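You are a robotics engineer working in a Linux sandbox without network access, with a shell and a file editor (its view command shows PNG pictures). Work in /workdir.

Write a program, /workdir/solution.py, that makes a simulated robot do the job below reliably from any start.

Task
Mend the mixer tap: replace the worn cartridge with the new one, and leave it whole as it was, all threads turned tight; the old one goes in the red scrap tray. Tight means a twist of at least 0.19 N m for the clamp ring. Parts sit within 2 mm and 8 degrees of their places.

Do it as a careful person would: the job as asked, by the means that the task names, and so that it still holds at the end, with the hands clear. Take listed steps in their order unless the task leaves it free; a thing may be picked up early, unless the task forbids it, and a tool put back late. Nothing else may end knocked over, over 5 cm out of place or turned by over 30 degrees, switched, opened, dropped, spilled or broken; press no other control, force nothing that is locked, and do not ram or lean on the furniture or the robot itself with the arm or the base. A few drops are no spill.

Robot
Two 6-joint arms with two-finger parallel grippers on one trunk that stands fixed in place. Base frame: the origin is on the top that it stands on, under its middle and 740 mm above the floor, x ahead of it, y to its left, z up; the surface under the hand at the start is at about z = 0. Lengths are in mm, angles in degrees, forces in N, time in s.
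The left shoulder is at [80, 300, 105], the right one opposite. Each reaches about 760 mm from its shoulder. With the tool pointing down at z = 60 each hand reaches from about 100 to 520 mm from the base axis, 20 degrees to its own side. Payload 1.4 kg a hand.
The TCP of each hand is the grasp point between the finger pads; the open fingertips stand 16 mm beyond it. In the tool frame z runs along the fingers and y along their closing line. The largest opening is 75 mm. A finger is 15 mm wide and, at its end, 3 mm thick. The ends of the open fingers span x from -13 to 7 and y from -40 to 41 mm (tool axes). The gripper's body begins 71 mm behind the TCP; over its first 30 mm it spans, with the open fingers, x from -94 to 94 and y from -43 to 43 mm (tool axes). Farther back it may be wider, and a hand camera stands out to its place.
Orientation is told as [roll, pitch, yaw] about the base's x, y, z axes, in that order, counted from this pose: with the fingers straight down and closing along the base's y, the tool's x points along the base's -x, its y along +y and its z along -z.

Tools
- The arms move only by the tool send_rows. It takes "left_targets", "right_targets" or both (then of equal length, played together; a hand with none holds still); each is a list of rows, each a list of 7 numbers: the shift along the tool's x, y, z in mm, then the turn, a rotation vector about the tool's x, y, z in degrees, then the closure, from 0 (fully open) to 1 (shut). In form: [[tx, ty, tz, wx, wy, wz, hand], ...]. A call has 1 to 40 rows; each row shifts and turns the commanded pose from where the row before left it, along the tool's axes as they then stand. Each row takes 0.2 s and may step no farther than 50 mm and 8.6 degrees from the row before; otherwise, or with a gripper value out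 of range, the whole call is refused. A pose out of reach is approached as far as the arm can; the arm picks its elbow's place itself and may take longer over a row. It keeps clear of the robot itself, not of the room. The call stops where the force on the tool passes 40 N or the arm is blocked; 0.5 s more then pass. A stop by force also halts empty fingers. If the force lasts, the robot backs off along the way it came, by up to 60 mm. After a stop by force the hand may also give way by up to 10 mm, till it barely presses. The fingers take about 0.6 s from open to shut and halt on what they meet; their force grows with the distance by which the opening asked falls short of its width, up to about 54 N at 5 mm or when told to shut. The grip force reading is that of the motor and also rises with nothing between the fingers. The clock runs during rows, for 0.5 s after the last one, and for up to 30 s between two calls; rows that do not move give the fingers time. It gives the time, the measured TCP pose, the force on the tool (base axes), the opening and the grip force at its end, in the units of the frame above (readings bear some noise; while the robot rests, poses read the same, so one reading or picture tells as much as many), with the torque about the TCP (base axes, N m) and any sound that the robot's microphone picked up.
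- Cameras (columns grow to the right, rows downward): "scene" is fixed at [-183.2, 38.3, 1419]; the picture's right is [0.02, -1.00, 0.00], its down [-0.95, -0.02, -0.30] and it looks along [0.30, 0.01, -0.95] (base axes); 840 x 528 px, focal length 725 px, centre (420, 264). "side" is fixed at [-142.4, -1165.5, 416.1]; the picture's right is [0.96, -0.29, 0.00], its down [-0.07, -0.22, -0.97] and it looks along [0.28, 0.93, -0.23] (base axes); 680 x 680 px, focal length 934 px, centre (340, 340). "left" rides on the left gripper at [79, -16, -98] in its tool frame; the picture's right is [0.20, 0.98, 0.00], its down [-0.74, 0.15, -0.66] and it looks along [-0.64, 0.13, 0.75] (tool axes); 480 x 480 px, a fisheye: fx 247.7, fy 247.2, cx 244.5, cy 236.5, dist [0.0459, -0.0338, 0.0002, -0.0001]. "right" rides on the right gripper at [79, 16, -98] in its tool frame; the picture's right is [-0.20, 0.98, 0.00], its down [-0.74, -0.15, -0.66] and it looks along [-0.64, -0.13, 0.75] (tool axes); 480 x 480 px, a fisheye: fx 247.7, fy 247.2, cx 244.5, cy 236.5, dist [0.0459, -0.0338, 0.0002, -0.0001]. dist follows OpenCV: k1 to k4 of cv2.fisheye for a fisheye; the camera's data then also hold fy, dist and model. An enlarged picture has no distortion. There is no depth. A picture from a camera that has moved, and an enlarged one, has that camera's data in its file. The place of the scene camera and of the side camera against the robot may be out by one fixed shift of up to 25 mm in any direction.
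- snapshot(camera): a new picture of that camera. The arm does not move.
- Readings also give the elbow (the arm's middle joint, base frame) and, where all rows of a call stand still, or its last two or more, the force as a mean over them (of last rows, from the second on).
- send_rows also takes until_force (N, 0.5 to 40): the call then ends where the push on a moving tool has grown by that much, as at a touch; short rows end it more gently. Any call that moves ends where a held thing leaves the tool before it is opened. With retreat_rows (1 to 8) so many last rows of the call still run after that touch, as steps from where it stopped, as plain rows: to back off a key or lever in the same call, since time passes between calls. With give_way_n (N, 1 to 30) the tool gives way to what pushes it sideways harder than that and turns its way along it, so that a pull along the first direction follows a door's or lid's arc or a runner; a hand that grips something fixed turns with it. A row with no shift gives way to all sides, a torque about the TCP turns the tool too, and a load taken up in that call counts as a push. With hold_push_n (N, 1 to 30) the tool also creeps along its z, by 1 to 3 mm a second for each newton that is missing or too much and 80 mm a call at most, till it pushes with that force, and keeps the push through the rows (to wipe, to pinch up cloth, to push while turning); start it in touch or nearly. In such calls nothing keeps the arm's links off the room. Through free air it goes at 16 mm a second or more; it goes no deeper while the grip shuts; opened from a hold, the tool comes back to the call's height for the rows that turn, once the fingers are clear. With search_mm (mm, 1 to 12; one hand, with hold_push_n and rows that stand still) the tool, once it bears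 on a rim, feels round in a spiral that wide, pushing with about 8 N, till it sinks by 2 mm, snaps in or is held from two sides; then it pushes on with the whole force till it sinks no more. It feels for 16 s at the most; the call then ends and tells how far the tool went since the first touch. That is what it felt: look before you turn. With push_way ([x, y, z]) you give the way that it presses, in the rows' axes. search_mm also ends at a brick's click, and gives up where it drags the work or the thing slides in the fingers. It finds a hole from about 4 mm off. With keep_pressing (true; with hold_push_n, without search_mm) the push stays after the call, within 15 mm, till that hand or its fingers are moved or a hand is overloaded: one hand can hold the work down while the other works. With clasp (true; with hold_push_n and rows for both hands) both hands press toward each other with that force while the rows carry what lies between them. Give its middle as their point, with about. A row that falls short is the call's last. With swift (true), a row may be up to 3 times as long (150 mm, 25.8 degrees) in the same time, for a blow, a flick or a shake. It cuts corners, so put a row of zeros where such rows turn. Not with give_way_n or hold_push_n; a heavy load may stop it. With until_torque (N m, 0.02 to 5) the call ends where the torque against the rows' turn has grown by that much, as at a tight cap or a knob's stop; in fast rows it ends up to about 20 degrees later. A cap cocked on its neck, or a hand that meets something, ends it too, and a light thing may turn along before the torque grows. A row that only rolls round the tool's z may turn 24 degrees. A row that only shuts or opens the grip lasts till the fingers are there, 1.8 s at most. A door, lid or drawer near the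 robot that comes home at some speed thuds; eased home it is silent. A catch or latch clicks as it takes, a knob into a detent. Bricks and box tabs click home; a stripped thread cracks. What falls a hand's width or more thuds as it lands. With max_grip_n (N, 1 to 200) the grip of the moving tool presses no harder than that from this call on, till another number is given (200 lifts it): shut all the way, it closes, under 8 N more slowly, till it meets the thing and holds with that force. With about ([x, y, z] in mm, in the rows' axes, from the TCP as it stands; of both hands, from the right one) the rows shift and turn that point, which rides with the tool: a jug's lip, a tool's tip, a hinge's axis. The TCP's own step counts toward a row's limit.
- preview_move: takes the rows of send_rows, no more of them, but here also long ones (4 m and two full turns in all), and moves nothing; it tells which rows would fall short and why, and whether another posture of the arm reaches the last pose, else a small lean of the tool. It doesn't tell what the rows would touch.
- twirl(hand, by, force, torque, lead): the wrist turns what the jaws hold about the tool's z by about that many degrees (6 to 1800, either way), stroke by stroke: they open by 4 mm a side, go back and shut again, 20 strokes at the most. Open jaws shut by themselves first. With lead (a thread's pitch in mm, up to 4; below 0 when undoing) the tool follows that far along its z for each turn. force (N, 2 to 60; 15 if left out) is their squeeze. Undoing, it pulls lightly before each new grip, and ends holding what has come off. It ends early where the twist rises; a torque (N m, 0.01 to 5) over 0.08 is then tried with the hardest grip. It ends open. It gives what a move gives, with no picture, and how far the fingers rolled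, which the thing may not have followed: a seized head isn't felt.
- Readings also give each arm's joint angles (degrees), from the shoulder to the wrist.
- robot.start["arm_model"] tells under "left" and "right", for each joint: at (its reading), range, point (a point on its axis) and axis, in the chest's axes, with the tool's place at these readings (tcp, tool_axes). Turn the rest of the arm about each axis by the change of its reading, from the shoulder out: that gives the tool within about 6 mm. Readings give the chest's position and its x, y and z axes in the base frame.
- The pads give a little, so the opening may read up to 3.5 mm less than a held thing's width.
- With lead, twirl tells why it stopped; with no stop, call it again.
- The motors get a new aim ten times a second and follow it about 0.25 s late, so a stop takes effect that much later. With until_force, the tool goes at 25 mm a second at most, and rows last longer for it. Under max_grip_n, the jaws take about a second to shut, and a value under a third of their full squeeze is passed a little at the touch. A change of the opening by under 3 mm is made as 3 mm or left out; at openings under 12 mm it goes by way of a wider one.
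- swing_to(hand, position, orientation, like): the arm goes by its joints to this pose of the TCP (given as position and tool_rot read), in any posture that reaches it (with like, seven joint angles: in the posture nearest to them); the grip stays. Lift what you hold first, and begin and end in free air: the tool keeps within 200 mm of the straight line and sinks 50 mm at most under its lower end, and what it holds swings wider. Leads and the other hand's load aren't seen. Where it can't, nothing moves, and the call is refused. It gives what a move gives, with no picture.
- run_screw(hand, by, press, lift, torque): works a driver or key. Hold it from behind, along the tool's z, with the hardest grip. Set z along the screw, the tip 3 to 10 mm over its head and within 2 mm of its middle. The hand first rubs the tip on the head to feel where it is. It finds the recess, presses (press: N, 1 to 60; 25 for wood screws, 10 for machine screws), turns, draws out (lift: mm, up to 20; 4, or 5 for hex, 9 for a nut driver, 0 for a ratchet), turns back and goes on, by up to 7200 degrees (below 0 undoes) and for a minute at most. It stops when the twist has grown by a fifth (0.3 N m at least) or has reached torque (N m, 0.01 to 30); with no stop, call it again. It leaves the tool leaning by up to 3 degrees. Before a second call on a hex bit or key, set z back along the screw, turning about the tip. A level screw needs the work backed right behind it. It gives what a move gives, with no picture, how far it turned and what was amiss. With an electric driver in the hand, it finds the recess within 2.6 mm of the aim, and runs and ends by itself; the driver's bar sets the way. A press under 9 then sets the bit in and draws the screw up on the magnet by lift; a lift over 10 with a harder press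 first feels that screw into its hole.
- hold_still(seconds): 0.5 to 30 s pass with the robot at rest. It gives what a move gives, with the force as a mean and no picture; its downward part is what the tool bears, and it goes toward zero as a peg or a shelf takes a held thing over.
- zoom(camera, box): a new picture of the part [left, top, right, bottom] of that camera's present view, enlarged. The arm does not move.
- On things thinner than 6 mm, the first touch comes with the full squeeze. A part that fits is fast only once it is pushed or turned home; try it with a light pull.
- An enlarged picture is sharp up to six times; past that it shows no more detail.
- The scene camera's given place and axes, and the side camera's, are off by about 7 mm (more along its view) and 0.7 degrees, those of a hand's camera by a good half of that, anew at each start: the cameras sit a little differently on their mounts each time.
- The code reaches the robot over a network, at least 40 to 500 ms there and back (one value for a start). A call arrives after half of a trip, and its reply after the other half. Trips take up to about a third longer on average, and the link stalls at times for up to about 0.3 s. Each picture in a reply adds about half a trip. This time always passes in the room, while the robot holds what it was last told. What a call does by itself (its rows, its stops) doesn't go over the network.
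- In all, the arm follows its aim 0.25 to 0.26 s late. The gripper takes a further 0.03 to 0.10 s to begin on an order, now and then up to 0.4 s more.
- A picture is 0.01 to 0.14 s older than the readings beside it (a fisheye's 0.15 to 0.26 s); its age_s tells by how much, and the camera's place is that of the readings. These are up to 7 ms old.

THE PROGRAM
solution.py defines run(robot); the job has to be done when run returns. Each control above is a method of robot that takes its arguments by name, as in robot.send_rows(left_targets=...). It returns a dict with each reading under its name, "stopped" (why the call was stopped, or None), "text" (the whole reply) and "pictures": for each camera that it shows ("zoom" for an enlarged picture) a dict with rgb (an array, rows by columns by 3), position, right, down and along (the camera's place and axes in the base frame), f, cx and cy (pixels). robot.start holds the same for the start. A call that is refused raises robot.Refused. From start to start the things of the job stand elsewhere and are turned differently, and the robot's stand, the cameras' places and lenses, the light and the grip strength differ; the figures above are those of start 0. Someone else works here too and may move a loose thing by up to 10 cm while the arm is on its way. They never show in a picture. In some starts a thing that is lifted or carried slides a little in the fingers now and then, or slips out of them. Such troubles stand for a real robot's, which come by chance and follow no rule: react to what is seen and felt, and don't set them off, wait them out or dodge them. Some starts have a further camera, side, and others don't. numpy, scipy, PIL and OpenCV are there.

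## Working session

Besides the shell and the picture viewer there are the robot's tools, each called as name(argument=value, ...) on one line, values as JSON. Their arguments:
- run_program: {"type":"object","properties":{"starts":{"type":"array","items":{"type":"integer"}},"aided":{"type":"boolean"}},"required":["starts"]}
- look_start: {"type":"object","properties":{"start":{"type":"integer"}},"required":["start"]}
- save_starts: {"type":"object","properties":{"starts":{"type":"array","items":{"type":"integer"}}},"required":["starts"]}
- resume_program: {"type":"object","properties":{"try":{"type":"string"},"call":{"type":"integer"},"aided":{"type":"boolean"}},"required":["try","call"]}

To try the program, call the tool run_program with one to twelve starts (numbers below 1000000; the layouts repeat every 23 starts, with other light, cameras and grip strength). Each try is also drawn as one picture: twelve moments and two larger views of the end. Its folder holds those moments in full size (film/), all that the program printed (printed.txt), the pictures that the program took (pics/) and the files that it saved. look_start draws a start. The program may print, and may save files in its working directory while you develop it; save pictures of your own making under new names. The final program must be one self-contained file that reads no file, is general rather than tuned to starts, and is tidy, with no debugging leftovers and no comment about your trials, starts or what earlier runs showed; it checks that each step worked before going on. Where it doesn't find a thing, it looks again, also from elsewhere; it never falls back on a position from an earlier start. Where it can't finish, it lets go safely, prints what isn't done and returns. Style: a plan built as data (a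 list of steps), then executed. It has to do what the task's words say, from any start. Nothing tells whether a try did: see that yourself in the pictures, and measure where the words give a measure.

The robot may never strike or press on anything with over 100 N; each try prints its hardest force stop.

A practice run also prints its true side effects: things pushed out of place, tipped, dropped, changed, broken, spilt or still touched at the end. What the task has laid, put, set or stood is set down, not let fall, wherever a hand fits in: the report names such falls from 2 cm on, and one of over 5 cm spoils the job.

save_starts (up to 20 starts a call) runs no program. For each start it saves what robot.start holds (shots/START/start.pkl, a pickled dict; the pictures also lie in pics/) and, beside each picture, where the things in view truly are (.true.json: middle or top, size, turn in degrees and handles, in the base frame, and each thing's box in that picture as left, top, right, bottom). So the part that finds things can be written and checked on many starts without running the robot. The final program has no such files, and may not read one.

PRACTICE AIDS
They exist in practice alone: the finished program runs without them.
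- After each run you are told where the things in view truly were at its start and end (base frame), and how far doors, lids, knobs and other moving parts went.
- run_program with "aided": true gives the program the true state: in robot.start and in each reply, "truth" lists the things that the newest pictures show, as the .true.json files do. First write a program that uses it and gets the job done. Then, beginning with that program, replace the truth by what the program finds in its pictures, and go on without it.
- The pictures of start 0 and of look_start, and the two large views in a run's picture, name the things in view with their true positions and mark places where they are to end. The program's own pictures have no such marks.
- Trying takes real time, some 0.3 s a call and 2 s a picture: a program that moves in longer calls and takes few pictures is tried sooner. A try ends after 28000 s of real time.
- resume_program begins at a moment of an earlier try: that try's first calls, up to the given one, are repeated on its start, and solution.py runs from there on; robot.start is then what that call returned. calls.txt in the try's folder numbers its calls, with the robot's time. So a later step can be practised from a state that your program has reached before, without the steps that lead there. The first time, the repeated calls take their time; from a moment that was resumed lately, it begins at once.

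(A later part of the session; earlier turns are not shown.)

```bash
cd /workdir && ls -la src dev && wc -l src/*.py
```

```text
dev:
total 144
drwxr-xr-x  2 agent agent 4096 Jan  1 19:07 .
drwxr-xr-x 10 agent agent 4096 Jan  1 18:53 ..
-rw-r--r--  1 agent agent  985 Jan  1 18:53 aided.py
-rw-r--r--  1 agent agent  182 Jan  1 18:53 b.sh
-rw-r--r--  1 agent agent 2492 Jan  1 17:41 base.py
-rw-r--r--  1 agent agent  667 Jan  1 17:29 e1.py
-rw-r--r--  1 agent agent 1688 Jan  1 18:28 e10.py
-rw-r--r--  1 agent agent 1212 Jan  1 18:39 e11.py
-rw-r--r--  1 agent agent 1375 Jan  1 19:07 e12.py
-rw-r--r--  1 agent agent 1328 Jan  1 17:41 e2.py
-rw-r--r--  1 agent agent 1289 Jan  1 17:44 e3.py
-rw-r--r--  1 agent agent 1423 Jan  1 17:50 e4.py
-rw-r--r--  1 agent agent 2082 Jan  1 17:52 e5.py
-rw-r--r--  1 agent agent  380 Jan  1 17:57 e6.py
-rw-r--r--  1 agent agent 1183 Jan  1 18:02 e7.py
-rw-r--r--  1 agent agent 1227 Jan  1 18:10 e8.py
-rw-r--r--  1 agent agent  718 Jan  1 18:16 e9.py
-rw-r--r--  1 agent agent 2824 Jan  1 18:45 geofit.py
-rw-r--r--  1 agent agent 2557 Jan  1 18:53 hooks.py
-rw-r--r--  1 agent agent 1415 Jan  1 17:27 kin.py
-rw-r--r--  1 agent agent  600 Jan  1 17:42 sheet.py
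-rw-r--r--  1 agent agent  582 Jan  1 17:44 t1.py
-rw-r--r--  1 agent agent 1263 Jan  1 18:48 t10.py
-rw-r--r--  1 agent agent 1349 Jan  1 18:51 t11.py
-rw-r--r--  1 agent agent  532 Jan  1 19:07 t12.py
-rw-r--r--  1 agent agent 1254 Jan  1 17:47 t2.py
-rw-r--r--  1 agent agent  676 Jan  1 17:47 t3.py
-rw-r--r--  1 agent agent 1911 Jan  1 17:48 t4.py
-rw-r--r--  1 agent agent  252 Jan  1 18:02 t5.py
-rw-r--r--  1 agent agent 1270 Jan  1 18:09 t6.py
-rw-r--r--  1 agent agent  940 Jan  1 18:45 t7.py
-rw-r--r--  1 agent agent  349 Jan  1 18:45 t8.py
-rw-r--r--  1 agent agent 2382 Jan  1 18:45 t9.py
-rw-r--r--  1 agent agent 1932 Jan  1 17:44 util.py
-rw-r--r--  1 agent agent   77 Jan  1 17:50 x.sh
-rw-r--r--  1 agent agent 4004 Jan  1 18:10 xbase.py

src:
total 68
drwxr-xr-x  2 agent agent  4096 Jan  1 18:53 .
drwxr-xr-x 10 agent agent  4096 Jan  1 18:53 ..
-rw-r--r--  1 agent agent  1815 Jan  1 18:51 10_geometry.py
-rw-r--r--  1 agent agent  5388 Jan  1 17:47 20_shapes.py
-rw-r--r--  1 agent agent  3310 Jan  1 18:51 25_parts.py
-rw-r--r--  1 agent agent 10293 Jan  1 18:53 30_fit.py
-rw-r--r--  1 agent agent  8675 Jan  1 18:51 40_arm.py
-rw-r--r--  1 agent agent 19769 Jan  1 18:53 60_job.py
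   79 src/10_geometry.py
  121 src/20_shapes.py
   66 src/25_parts.py
  195 src/30_fit.py
  192 src/40_arm.py
  402 src/60_job.py
 1055 total
```

```bash
cd /workdir && cat src/10_geometry.py src/20_shapes.py src/25_parts.py
```

```text
from dataclasses import dataclass

import cv2
import numpy as np
from scipy.optimize import least_squares
from scipy.spatial.transform import Rotation

# ---------------------------------------------------------------- poses

X, Y, Z = np.eye(3)


def unit(v):
    return v / (np.linalg.norm(v, axis=-1, keepdims=True) + 1e-12)


def turn(rotvec):
    return Rotation.from_rotvec(rotvec, degrees=True).as_matrix()


def rotvec(matrix):
    return Rotation.from_matrix(matrix).as_rotvec(degrees=True)


def wrap(angle, period=360.0):
    return (angle + period / 2) % period - period / 2


def bearing(v):
    return float(np.degrees(np.arctan2(v[1], v[0])))


def heading(angle):
    return np.array([np.cos(np.radians(angle)), np.sin(np.radians(angle)), 0.0])


class Pose:
    """A rigid placement: p in mm and R as a matrix."""

    def __init__(self, p=(0, 0, 0), R=None):
        self.p = np.array(p, float)
        self.R = np.eye(3) if R is None else np.array(R, float)

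    def __mul__(self, other):
        return Pose(self.R @ other.p + self.p, self.R @ other.R)

    def __call__(self, points):
        return np.asarray(points, float) @ self.R.T + self.p

    @property
    def inv(self):
        return Pose(-self.R.T @ self.p, self.R.T)

    @property
    def yaw(self):
        return bearing(self.R[:, 0])

    @property
    def lean(self):
        return float(np.degrees(np.arccos(np.clip(self.R[2, 2], -1, 1))))

    def shifted(self, by):
        return Pose(self.p + by, self.R)

    def nudged(self, twist):
        return Pose(self.p + twist[:3], turn(twist[3:]) @ self.R)

    def twist_to(self, other):
        return np.r_[other.p - self.p, rotvec(other.R @ self.R.T)]


def upright(p, yaw=0.0):
    return Pose(p, turn(Z * yaw))


def raised(z, yaw=0.0):
    return upright(Z * z, yaw)


# ---------------------------------------------------------------- shapes and their outlines

def stroke(a, b, pitch):
    """Points and tangents along a straight edge."""
    n = max(2, int(np.linalg.norm(b - a) / pitch))
    return a + np.outer((np.arange(n) + 0.5) / n, b - a), np.tile(unit(b - a), (n, 1))


class Lathe:
    """A turned solid: outer and inner are (radius, height) profiles from the bottom up."""

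    def __init__(self, outer, inner=(), lines=(), plain=(), at=Pose()):
        self.outer, self.inner = np.array(outer, float), np.array(inner, float)
        self.circles = [c for c in (*outer, *inner, *lines) if c not in plain]
        self.at, self.back = at, at.inv

    def edges(self, eye, pitch):
        eye, found = self.back(eye), []
        for r, z in self.circles:
            n = max(20, int(2 * np.pi * r / pitch))
            a = np.arange(n) * 2 * np.pi / n
            found.append((np.c_[r * np.cos(a), r * np.sin(a), np.full(n, z)], np.c_[-np.sin(a), np.cos(a), 0 * a]))
        for (r0, z0), (r1, z1) in zip(self.outer, self.outer[1:]):
            if z1 - z0 < 1.5:
                continue
            c = (r0 + (r1 - r0) / (z1 - z0) * (eye[2] - z0)) / (np.hypot(eye[0], eye[1]) + 1e-9)
            for side in (-1, 1) if abs(c) < 1 else ():
                out = heading(bearing(eye) + side * np.degrees(np.arccos(c)))
                found.append(stroke(out * r0 + Z * z0, out * r1 + Z * z1, pitch))
        return [(self.at(p), t @ self.at.R.T) for p, t in found]

    def holds(self, points, margin):
        q = self.back(points)
        r, z = np.hypot(q[..., 0], q[..., 1]), q[..., 2]
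        inside = (z > self.outer[0, 1] - margin) & (z < self.outer[-1, 1] + margin)
        inside &= r < np.interp(z, self.outer[:, 1], self.outer[:, 0]) + margin
        if len(self.inner):
            inside &= r > np.interp(z, self.inner[:, 1], self.inner[:, 0], left=None) - margin
        return inside


class Box:
    """A box with rounded edges; creases tells whether edges inside its outline show."""

    def __init__(self, size, at, rounding, creases=True):
        self.half, self.rounding, self.creases = np.array(size) / 2, rounding, creases
        self.at, self.back = at, at.inv

    def edges(self, eye, pitch):
        eye, core, found = self.back(eye), self.half - self.rounding, []
        for along, u, v in ((X, Y, Z), (Y, Z, X), (Z, X, Y)):
            for n1, n2 in ((u, v), (u, -v), (-u, v), (-u, -v)):
                mid = (n1 + n2) * core
                a, b = (eye - mid) @ n1, (eye - mid) @ n2
                if a * b < 0:
                    out = unit(n1 * abs(b) + n2 * abs(a))
                elif a > 0 and self.creases:
                    out = unit(n1 + n2)
                else:
                    continue
                mid = mid + out * self.rounding
                found.append(stroke(mid - along * core, mid + along * core, pitch))
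        return [(self.at(p), t @ self.at.R.T) for p, t in found]

    def holds(self, points, margin):
        beyond = np.abs(self.back(points)) - (self.half - self.rounding)
        return np.linalg.norm(np.maximum(beyond, 0), axis=-1) < self.rounding + margin


class Finger:
    """A gripper finger in the tool frame; sections are (z, far x, near x, inner y, outer y) from root to tip."""

    def __init__(self, sections, side, width):
        self.sections, self.side, self.pad = np.array(sections, float), side, width / 2

    def edges(self, eye, pitch):
        z, far, near, face, back = self.sections[1:].T
        inner = np.c_[far, self.side * (self.pad + face), z]
        outer = np.c_[near, self.side * (self.pad + back), z]
        corners = [*inner, np.r_[near[-1], inner[-1, 1:]], *outer[::-1]]
        return [stroke(a, b, pitch) for a, b in zip(corners, corners[1:])]

    def holds(self, points, margin):
        if margin < 0:
            return np.zeros(points.shape[:-1], bool)
        x, y, z = points[..., 0], points[..., 1] * self.side - self.pad, points[..., 2]
        far, near, face, back = (np.interp(z, self.sections[:, 0], self.sections[:, k]) for k in (1, 2, 3, 4))
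        return ((z < self.sections[-1, 0] + margin) & (z > self.sections[0, 0])
                & (x > far - margin) & (x < near + margin) & (y > face - margin) & (y < back + margin))


def rod(a, b, radius):
    a, b = np.array(a, float), np.array(b, float)
    length, way = np.linalg.norm(b - a), unit(b - a)
    ends = [(radius, 0), (radius, length)]
    return Lathe(ends, plain=ends, at=Pose(a, np.c_[np.cross(Y, way), Y, way]))


class Placed:
    """Shapes set at a pose."""

    def __init__(self, shapes, at):
        self.shapes, self.at, self.back = shapes, at, at.inv

    def edges(self, eye, pitch):
        eye = self.back(eye)
        return [(self.at(p), t @ self.at.R.T) for s in self.shapes for p, t in s.edges(eye, pitch)]

    def holds(self, points, margin):
        q = self.back(points)
        return np.any([s.holds(q, margin) for s in self.shapes], axis=0)


def hidden(points, eye, solid, margin):
    """Which points the solid hides from the eye."""
    steps = np.r_[0.6, 1.2, 2, 3, 4.5, np.arange(6, 40, 2.0), np.arange(40, 170, 4.0)]
    to_eye = eye - points
    steps = np.minimum(steps, np.linalg.norm(to_eye, axis=1)[:, None])
    return solid.holds(points[:, None] + unit(to_eye)[:, None] * steps[..., None], margin).any(axis=1)


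# ---------------------------------------------------------------- the parts (mm; z up from each part's foot)
# The tap's x runs along its spout, the lever's along its blade, a cartridge's along the slot in its foot.

def dot(y):
    return Lathe([(2.95, -0.01), (2.95, 0)], plain=[(2.95, -0.01)], at=Pose((0, y, 24.2)))


BOARD_TOP = 8.0
BODY = [Box((123.8, 150, 24.3), raised(12.15), 4.5, creases=False),
        Lathe([(28, 24.3), (28, 26.5), (25.5, 29), (25.6, 86.7), (25.35, 88.3), (18.07, 88.31), (18.07, 99.15), (17.25, 100)],
              inner=[(0, 78), (16.1, 78.01), (16.1, 100)], plain=[(0, 78), (16.1, 78.01), (18.07, 88.31)]),
        rod((20, 0, 51.8), (85, 0, 63.5), 10.1),
        Box((26.8, 3.7, 8), raised(78), 0.3, creases=False)]
CARTRIDGE = [Lathe([(14.15, 0), (14.5, 4.7), (14.53, 33.05), (13.5, 34.1), (10.05, 34.11), (10.05, 42.1), (9, 43.1)],
                   lines=[(14.53, 6.9), (14.53, 9.95), (14.53, 24), (14.53, 30)]),
             Box((9.08, 9.08, 20), raised(50.1), 1.2)]
RING = [Lathe([(21.77, 0), (21.77, 25.3), (21.4, 25.8)], inner=[(18.3, 0), (18.3, 21.8), (11.04, 21.81), (11.04, 25.8)],
              plain=[(18.3, 21.8), (11.04, 21.81)])]
DOME = [Lathe([(25.5, 0), (25.5, 30), (22.5, 33)], inner=[(23, 0), (23, 30), (12, 30.01), (12, 33)], plain=[(23, 30)])]
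LEVER = [Lathe([(15, 0), (15, 21.5), (12.5, 24.15)]),
         Box((60, 14, 5), Pose((39.6, 0, 23.5), turn(Y * -8)), 1.0, creases=False), dot(5), dot(-5)]
FINGER = [(-71, -50, 5.5, 1.8, 35), (-30, -48.1, 5.3, 1.8, 15.7), (-10.1, -31, 5.1, 0.95, 7.6), (16.6, -8.1, 5.1, -0.15, 2.7)]
ANY_WAY = tuple(range(0, 360, 15))


def fingers(width):
    return [Finger(FINGER, side, width) for side in (1, -1)]


@dataclass(eq=False)
class Part:
    name: str
    shapes: list
    seat: float         # height of its foot in the whole tap
    entry: float        # height of its foot where it leaves the rest of the tap
    height: float
    radius: float
    pinch: float        # where the fingers hold it, above its foot
    width: float        # its width there
    facings: tuple      # its own bearings along which the fingers may point
    spins: tuple        # turns that leave it as it was
    blade: float = 0.0  # how far it stands out along its x
    place: str = "tap"  # "tap", "hand", "table" or "lost"
    pose: Pose = None   # in the frame of its place

    def balls(self):
        """Balls (x, y, z, radius) that cover it."""
        stack = [(0, 0, z, self.radius) for z in np.linspace(12, self.height - 12, 3)]
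        return np.array(stack + [(x, 0, self.height, 9) for x in np.arange(20, self.blade, 15)])


def tap_parts():
    cartridge = dict(shapes=CARTRIDGE, seat=78, entry=100, height=60, radius=15, pinch=55, width=9,
                     facings=(0, 90, 180, 270), spins=(0, 180))
    parts = {
        "worn": Part("worn cartridge", **cartridge),
        "ring": Part("clamp ring", RING, 90.3, 138, 26, 22, 14, 43.5, (0,), ANY_WAY),
        "dome": Part("dome cover", DOME, 88.3, 138, 33, 26, 14, 51, (0,), ANY_WAY),
        "lever": Part("lever", LEVER, 122, 138, 26, 15, 12.5, 30, (162, 171, 180, 189, 198), (0,), blade=70),
        "new": Part("new cartridge", **cartridge, place="lost"),
    }
    for part in parts.values():
        part.pose = raised(part.seat)
    return parts
```

```bash
cd /workdir && cat src/30_fit.py src/40_arm.py
```

```text
# ---------------------------------------------------------------- fitting shapes to pictures

class View:
    """One picture with its camera."""
    BINS = 12

    def __init__(self, picture, shift=0.0):
        self.rgb = np.asarray(picture["rgb"])
        self.eye = np.array(picture["position"], float) + shift
        self.axes = np.array([picture[k] for k in ("right", "down", "along")], float)
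        self.f = np.array([picture["f"], picture.get("fy", picture["f"])], float)
        self.centre = np.array([picture["cx"], picture["cy"]], float) - 0.5
        self.dist = np.array(picture["dist"]) if picture.get("model") == "fisheye" else None
        self.size = np.array(self.rgb.shape[1::-1])
        self.smooth = cv2.GaussianBlur(self.rgb.astype(np.float32), (0, 0), 0.8)
        self._gaps = None

    def _bend(self, angle):
        return angle * (1 + sum(k * angle ** (2 * i + 2) for i, k in enumerate(self.dist)))

    def pixel(self, points):
        c = (np.asarray(points, float) - self.eye) @ self.axes.T
        if self.dist is None:
            return self.centre + self.f * c[..., :2] / np.maximum(c[..., 2:], 1e-3)
        r = np.linalg.norm(c[..., :2], axis=-1, keepdims=True) + 1e-9
        return self.centre + self.f * c[..., :2] / r * self._bend(np.arctan2(r, c[..., 2:]))

    def ray(self, pixels):
        q = (np.asarray(pixels, float) - self.centre) / self.f
        if self.dist is not None:
            r = np.linalg.norm(q, axis=-1, keepdims=True) + 1e-9
            angles = np.linspace(0, 1.4, 400)
            q = q / r * np.tan(np.interp(r, self._bend(angles), angles))
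        return unit(np.concatenate([q, np.ones_like(q[..., :1])], axis=-1) @ self.axes)

    def on_level(self, pixels, z):
        ray = self.ray(pixels)
        return self.eye + ray * (z - self.eye[2]) / np.minimum(ray[..., 2:], -1e-3)

    def shows(self, pixels, border=3):
        inside = ((pixels > border) & (pixels < self.size - 1 - border)).all(axis=-1)
        if self.dist is not None:
            inside &= np.linalg.norm(pixels - self.centre, axis=-1) < 1.06 * self.f[0]
        return inside

    def colours(self, pixels):
        u = np.asarray(pixels, np.float32).reshape(-1, pixels.shape[-2], 2)
        found = cv2.remap(self.smooth, u[..., 0], u[..., 1], cv2.INTER_CUBIC, borderMode=cv2.BORDER_REPLICATE)
        return found.reshape(*pixels.shape[:-1], 3)

    def scale(self, point):
        """Pixels per mm at a point."""
        ray = unit(point - self.eye)
        a = unit(np.cross(ray, self.axes[0]))
        ends = self.pixel(np.array([point + a, point + np.cross(ray, a)])) - self.pixel(point)
        return float(np.linalg.norm(ends, axis=1).mean())

    @property
    def gaps(self):
        """For each edge direction, every pixel's distance to the nearest such edge."""
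        if self._gaps is None:
            soft = cv2.GaussianBlur(self.smooth, (0, 0), 0.7)
            gx, gy = (cv2.Scharr(soft, cv2.CV_32F, a, 1 - a) / 32 for a in (1, 0))
            xx, yy, xy = (gx * gx).sum(2), (gy * gy).sum(2), (gx * gy).sum(2)
            strength = np.sqrt((xx + yy + np.hypot(xx - yy, 2 * xy)) / 2)
            angle = np.arctan2(2 * xy, xx - yy) / 2
            self.faint = max(2.5, 2.5 * float(np.percentile(strength[self.rgb.max(2) > 25], 35)))
            dx, dy = ((16 * strength * f(angle)).astype(np.int16) for f in (np.cos, np.sin))
            edge = cv2.Canny(dx, dy, 16 * self.faint, 32 * self.faint, L2gradient=True) > 0
            self._gaps = np.array([
                cv2.distanceTransform((~(edge & (np.abs(wrap(np.degrees(angle) - 180 * k / self.BINS, 180)) < 18)))
                                      .astype(np.uint8), cv2.DIST_L2, 3) for k in range(self.BINS)])
        return self._gaps


class Outline:
    """The visible edge points of a placed model in one view, and how they move with its pose."""

    def __init__(self, view, shapes, pose, screens, spacing):
        model = Placed(shapes, pose)
        self.view, self.scale = view, view.scale(pose.p)
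        parts = [(p, t, np.full(len(p), i)) for i, shape in enumerate(shapes)
                 for p, t in Placed([shape], pose).edges(view.eye, max(0.6, spacing / self.scale))]
        points, tangents, part = (np.concatenate(a) for a in zip(*parts))
        keep = view.shows(view.pixel(points))
        keep[keep] = ~hidden(points[keep], view.eye, model, -0.12)
        for screen in screens:
            keep[keep] = ~hidden(points[keep], view.eye, screen, 0.8)
        self.points, self.part, self.keep = points[keep], part[keep], keep
        self.at = view.pixel(self.points)
        rate = np.stack([(view.pixel(self.points + 0.01 * e) - self.at) / 0.01 for e in (X, Y, Z)], axis=-1)
        along = unit(np.einsum("nij,nj->ni", rate, tangents[keep]))
        self.normal = np.c_[-along[:, 1], along[:, 0]]
        spin = np.stack([np.cross(e, self.points - pose.p) for e in (X, Y, Z)], axis=-1) * np.pi / 180
        self.rate = np.concatenate([rate, rate @ spin], axis=-1)
        self.across = np.einsum("ni,nij->nj", self.normal, self.rate)

    def gaps(self, twists):
        """Distance of each point from a like edge, for each of many twists."""
        bins = np.round(np.arctan2(self.normal[:, 1], self.normal[:, 0]) / np.pi * View.BINS).astype(int) % View.BINS
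        u, v = (np.clip(self.at[:, k] + twists @ self.rate[:, k].T + 0.5, 0, self.view.size[k] - 1).astype(int)
                for k in (0, 1))
        return self.view.gaps[bins, v, u]

    def offsets(self, reach):
        """How far along its normal the nearest edge lies from each point (nan for none)."""
        if not len(self.at):
            return np.zeros(0)
        steps = np.arange(-reach - 1, reach + 1.01, 0.5)
        along = np.c_[self.normal[:, 1], -self.normal[:, 0]]
        line = self.at[:, None] + self.normal[:, None] * steps[:, None]
        profile = np.mean([self.view.colours(line + k * along[:, None]) for k in (-1.3, 0, 1.3)], axis=0)
        slope = np.linalg.norm(profile[:, 2:] - profile[:, :-2], axis=-1)
        a, b, c = slope[:, :-2], slope[:, 1:-1], slope[:, 2:]
        self.view.gaps
        peak = (b >= a) & (b > c) & (b > self.view.faint)
        where = steps[2:-2] + 0.25 * (a - c) / np.minimum(a - 2 * b + c, -1e-6)
        merit = np.where(peak, np.sqrt(b) * np.exp(-(where / reach) ** 2 * 2), 0)
        best = merit.argmax(axis=1)
        rows = np.arange(len(best))
        return np.where(merit[rows, best] > 0, where[rows, best], np.nan)


def doubt(pose, shift, lean=0.0, spin=0.0, sway=0.0, pivot=None, axes=np.eye(3)):
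    """Covariance of a pose: shift and lean along and about the axes, spin about its own z, sway about a pivot."""
    spread = np.zeros((6, 10))
    spread[:3, :3] = axes * shift
    spread[3:, 3:6] = axes * lean
    spread[3:, 6] = pose.R[:, 2] * spin
    if sway:
        spread[3:, 7:] = np.eye(3) * sway
        spread[:3, 7:] = np.cross(np.eye(3), pose.p - pivot).T * np.radians(sway)
    return spread @ spread.T + 1e-6 * np.eye(6)


class Fit:
    """A pose found in pictures, with the share of its edges that were seen (all, and shape by shape)."""

    def __init__(self, pose, cov, outlines, count):
        self.pose, self.cov, self.outlines = pose, cov, outlines
        met = np.concatenate([np.abs(o.offsets(3)) < max(1.0, 0.22 * o.scale) for o in outlines])
        part = np.concatenate([o.part for o in outlines])
        self.points = len(met)
        self.share = float(met.sum() / (len(met) + 5))
        self.shares = [float(met[part == i].sum() / ((part == i).sum() + 1)) for i in range(count)]


def search_pose(views, shapes, pose, cov, screens, rng):
    """Cross-entropy search for the pose whose outline lies on the pictures' edges."""
    centre, weight = pose, np.linalg.inv(cov)
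    mean, spread = np.zeros(6), cov
    for stage in range(12):
        if stage % 4 == 0:
            anchor = mean
            outlines = [Outline(v, shapes, centre.nudged(anchor), screens, 9) for v in views]
            outlines = [o for o in outlines if len(o.at)]
            if not outlines:
                return pose
        twists = mean + rng.standard_normal((900 if stage else 3000, 6)) @ np.linalg.cholesky(spread).T
        merit = -0.5 * np.einsum("ni,ij,nj->n", twists, weight, twists)
        for o in outlines:
            blur = max(1.2, 0.45 * np.sqrt(np.einsum("ni,ij,nj->", o.across, spread, o.across) / len(o.at)))
            merit += 0.6 * (1 / (1 + (o.gaps(twists - anchor) / blur) ** 2)).sum(axis=1)
        elite = twists[np.argsort(-merit)[:70]]
        mean = elite.mean(axis=0)
        spread = 0.8 * np.cov(elite.T) + 0.2 * spread
    return centre.nudged(mean)


def refine_pose(views, shapes, pose, expected, cov, screens):
    """Robust least squares on the edges nearest to the outline."""
    weight = np.linalg.inv(cov)
    for reach in (4, 3, 2.5):
        outlines = [Outline(v, shapes, pose, screens, 5) for v in views]
        across = np.concatenate([o.across for o in outlines])
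        miss = np.concatenate([o.offsets(reach) for o in outlines])
        noise = np.concatenate([np.full(len(o.at), max(0.5, 0.1 * o.scale)) for o in outlines])
        seen = np.isfinite(miss)
        across, miss, noise, twist = across[seen], miss[seen], noise[seen], np.zeros(6)
        for _ in range(6):
            trust = 0.15 / (noise ** 2 + ((miss - across @ twist) * 2.5 / reach) ** 2)
            normal = across.T @ (across * trust[:, None]) + weight
            twist = np.linalg.solve(normal, across.T @ (miss * trust) + weight @ pose.twist_to(expected))
        pose = pose.nudged(twist)
    return Fit(pose, np.linalg.inv(normal), [Outline(v, shapes, pose, screens, 5) for v in views], len(shapes))


def fit_pose(views, shapes, expected, cov, screens=(), tries=2, near=None):
    """The best fit about an expected pose; near is a rough fit from which to start."""
    rng = np.random.default_rng(0)
    start, spread = (expected, cov) if near is None else (near.pose, np.linalg.inv(np.linalg.inv(near.cov) / 25 + np.linalg.inv(cov)))
    starts = [start] + [search_pose(views, shapes, start, spread, screens, rng) for _ in range(tries)]
    return max((refine_pose(views, shapes, s, expected, cov, screens) for s in starts), key=lambda f: f.share)


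# ---------------------------------------------------------------- one arm

DOWN = np.diag([-1.0, 1.0, -1.0])
HAND = Pose((1.3, 0.9, -3.7))           # the fingers' frame in the TCP's
PINCH = np.array([-4.0, 0.0, 10.0])     # the spot between the pads that holds a part
FULL_OPENING = 75.0


def attitude(azimuth, tilt):
    """The tool with its closing line level and its fingers tilted from straight down toward the azimuth."""
    return turn(Z * azimuth) @ turn(Y * -tilt) @ DOWN


def pinching(point, R):
    return Pose(point - R @ PINCH, R)


class Kinematics:
    JOINTS = [0, 1, 3, 4, 5, 6]

    def __init__(self, start, side):
        model = start["arm_model"][side]
        chest = Pose(start["chest position"], np.array(start["chest axes"]).T)
        self.rest, self.limits, points, axes = (np.array(model[k])[self.JOINTS] for k in ("at", "range", "point", "axis"))
        self.points, self.axes = chest(points), unit(axes @ chest.R.T)
        self.tool = chest * Pose(model["tcp"], Rotation.from_matrix(np.array(model["tool_axes"]).T).as_matrix()) * HAND
        self.foot = self.points[0] * (1, 1, 0)

    def chain(self, q):
        """The hand's pose, and each joint's place and axis."""
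        link, points, axes = Pose(), [], []
        for point, axis, R in zip(self.points, self.axes, turn(self.axes * (q - self.rest)[:, None])):
            points.append(link(point))
            axes.append(link.R @ axis)
            link = link * Pose(point - R @ point, R)
        return link * self.tool, np.array(points), np.array(axes)

    def solve(self, pose):
        """Joint angles for a pose, and whether they reach it."""
        azimuth = bearing(pose.p - self.foot)
        spin = wrap(bearing(pose.R[:, 1]) - 90 - azimuth)
        q = np.array([azimuth * self.axes[0, 2], 0, 105, 60, 90, spin * np.sign(self.axes[5, 2])])
        for _ in range(25):
            tool, points, axes = self.chain(q)
            miss = tool.twist_to(pose)
            if np.abs(miss).max() < 0.02:
                return q, True
            rate = np.r_[np.cross(axes, tool.p - points).T * np.pi / 180, axes.T]
            step = np.linalg.solve(rate.T @ rate + 1e-3 * np.eye(6), rate.T @ miss)
            q = q + step * min(1.0, 25 / np.abs(step).max())
        return q, False


class Arm:
    """Moves one hand and takes its pictures, allowing for the errors of its joints and its camera."""
    SHAKE = (4.0, -3.2, 2.5, -1.9, 1.3, -0.8, 0.4, 0.0)
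    OFFSET_DOUBT = (0.3, 0.6, 0.8, 2.0, 2.0, 4.0)

    def __init__(self, robot, side):
        self.robot, self.side = robot, side
        self.joints = Kinematics(robot.start, side)
        self.closure = 0.0
        self.offsets = np.zeros(6)
        self.mount = Pose()
        self.take(robot.start)
        self.lens, self.lens_pose = robot.start["pictures"][side], self.read

    def take(self, reply):
        self.reply = reply
        R = Rotation.from_euler("xyz", self.reading("tool_rot"), degrees=True).as_matrix()
        self.read = Pose(self.reading("position"), R @ DOWN) * HAND
        self.angles = self.joints.solve(self.read)[0]
        self.tool = self.pose_at(self.angles)
        self.width = float(self.reading("grip_width"))

    def reading(self, name):
        return np.array(self.reply[f"{self.side}_{name}"], float)

    def azimuth(self, point):
        return bearing(point - self.joints.foot)

    def pose_at(self, angles):
        return self.joints.chain(angles + self.offsets)[0]

    def angles_for(self, pose):
        return self.joints.solve(pose)[0] - self.offsets

    def margin(self, pose):
        """How many degrees the joints keep from their ends at a pose (below 0: out of reach)."""
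        q, reached = self.joints.solve(pose)
        q, limits = q - self.offsets, self.joints.limits
        return float(np.minimum(q - limits[:, 0], limits[:, 1] - q).min()) if reached else -90.0

    def learn(self, sightings, guess):
        """Find the joints' offsets from (angles, pose in the hand's frame) of one upright thing.

        Gives the thing's pose and the worst misfit."""
        def misses(x):
            thing = guess.nudged(np.r_[x[6:9], 0, 0, x[9]])
            seen = np.array([thing.twist_to(self.joints.chain(q + x[:6])[0] * pose) for q, pose in sightings])
            return np.r_[np.ravel(seen / (0.5, 0.5, 0.5, 0.2, 0.2, 0.3)), x / (*self.OFFSET_DOUBT, 40, 40, 2, 30)]

        best = least_squares(misses, np.zeros(10), loss="soft_l1")
        self.offsets = best.x[:6]
        self.take(self.reply)
        return guess.nudged(np.r_[best.x[6:9], 0, 0, best.x[9]]), float(np.abs(best.fun[:-10]).max())

    # ---- moving

    def play(self, path, **options):
        """Run through joint angles, counted from the first; tells why it stopped early, if it did."""
        poses = [self.joints.chain(q)[0] * HAND.inv for q in path]
        rows = []
        for a, b in zip(poses, poses[1:]):
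            twist = a.twist_to(b)
            n = int(1 + max(np.linalg.norm(twist[:3]) / 45, np.linalg.norm(twist[3:]) / 8.4))
            for k in range(n):
                step = a.nudged(twist * k / n).inv * a.nudged(twist * (k + 1) / n)
                rows.append([float(v) for v in (*step.p, *rotvec(step.R), self.closure)])
        for first in range(0, len(rows), 40):
            self.take(self.robot.send_rows(**{f"{self.side}_targets": rows[first:first + 40]}, **options))
            if self.reply["stopped"]:
                break
        return self.reply["stopped"]

    def shaken(self, pose):
        """A dying shake about a pose, which frees the joints from their friction."""
        way = turn(Z * self.azimuth(pose.p)) @ np.array([1.0, 0.5, 0.6])
        return [self.angles_for(pose.nudged(np.r_[way, 0, 0, 0.15] * a)) for a in self.SHAKE]

    def follow(self, poses, shake=False, **options):
        path = [self.angles, *map(self.angles_for, poses)]
        return self.play(path + (self.shaken(poses[-1]) if shake else []), **options)

    def line(self, goal, pace=12.0, **options):
        """Go straight to a pose, by so many mm a row."""
        twist = self.tool.twist_to(goal)
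        n = int(1 + max(np.linalg.norm(twist[:3]) / pace, np.linalg.norm(twist[3:]) / 4))
        return self.follow([self.tool.nudged(twist * k / n) for k in range(1, n + 1)], **options)

    def shift(self, by, **options):
        return self.line(self.tool.shifted(by), **options)

    def swing(self, route):
        """The joint angles of a gentle move through these joint angles."""
        path = [self.angles]
        for b in route:
            a = path[-1]
            n = int(1 + max(np.linalg.norm(self.pose_at(b).p - self.pose_at(a).p) / 22, np.abs(b - a).sum() / 7))
            share = np.linspace(0, 1, n + 1)[1:]
            path += [a + (b - a) * s for s in 0.35 * (1 - np.cos(np.pi * share)) + 0.3 * share]
        return path

    def grip(self, opening):
        self.closure = float(np.clip(1 - opening / FULL_OPENING, 0, 1))
        self.play([self.angles] * 4)

    def balls(self):
        """Balls (x, y, z, radius) that cover the hand and its camera."""
        finger = [(-2, 2, 9, 8), (-13, 5, -10, 17), (-22, 10, -36, 26), (-25, 15, -65, 30)]
        camera = self.lens_pose.inv(self.lens["position"])
        return np.array([(x, side * (self.width / 2 + y), z, r) for x, y, z, r in finger for side in (1, -1)]
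                        + [(-44, 0, -90, 42), (-82, 0, -80, 28), (-44, 0, -150, 45), (40, camera[1] / 2, -112, 16),
                           (*(camera + (6, 0, -8)), 24)])

    # ---- looking

    def view_of(self, picture, read):
        """A picture taken at a reading, with its camera put where it is believed to be now."""
        fix = self.tool * self.mount.inv * read.inv
        axes = {k: fix.R @ picture[k] for k in ("right", "down", "along")}
        return View({**picture, **axes, "position": fix(picture["position"])})

    def snapshot(self):
        return self.view_of(self.robot.snapshot(camera=self.side)["pictures"][self.side], self.read)

    def zoom(self, centre, radius):
        """An enlarged picture of a ball."""
        box = frame(self.view_of(self.lens, self.lens_pose), centre, radius, 30)
        return self.view_of(self.robot.zoom(camera=self.side, box=box)["pictures"]["zoom"], self.read)

    def fingers(self):
        return Placed(fingers(self.width), self.tool)


def frame(view, centre, radius, least):
    """The box in a view around a ball."""
    half = np.clip(radius * view.scale(centre), least, view.size.min() / 2 - 1)
    middle = np.clip(view.pixel(centre), half, view.size - half)
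    return [int(v) for v in (*(middle - half), *(middle + half))]
```

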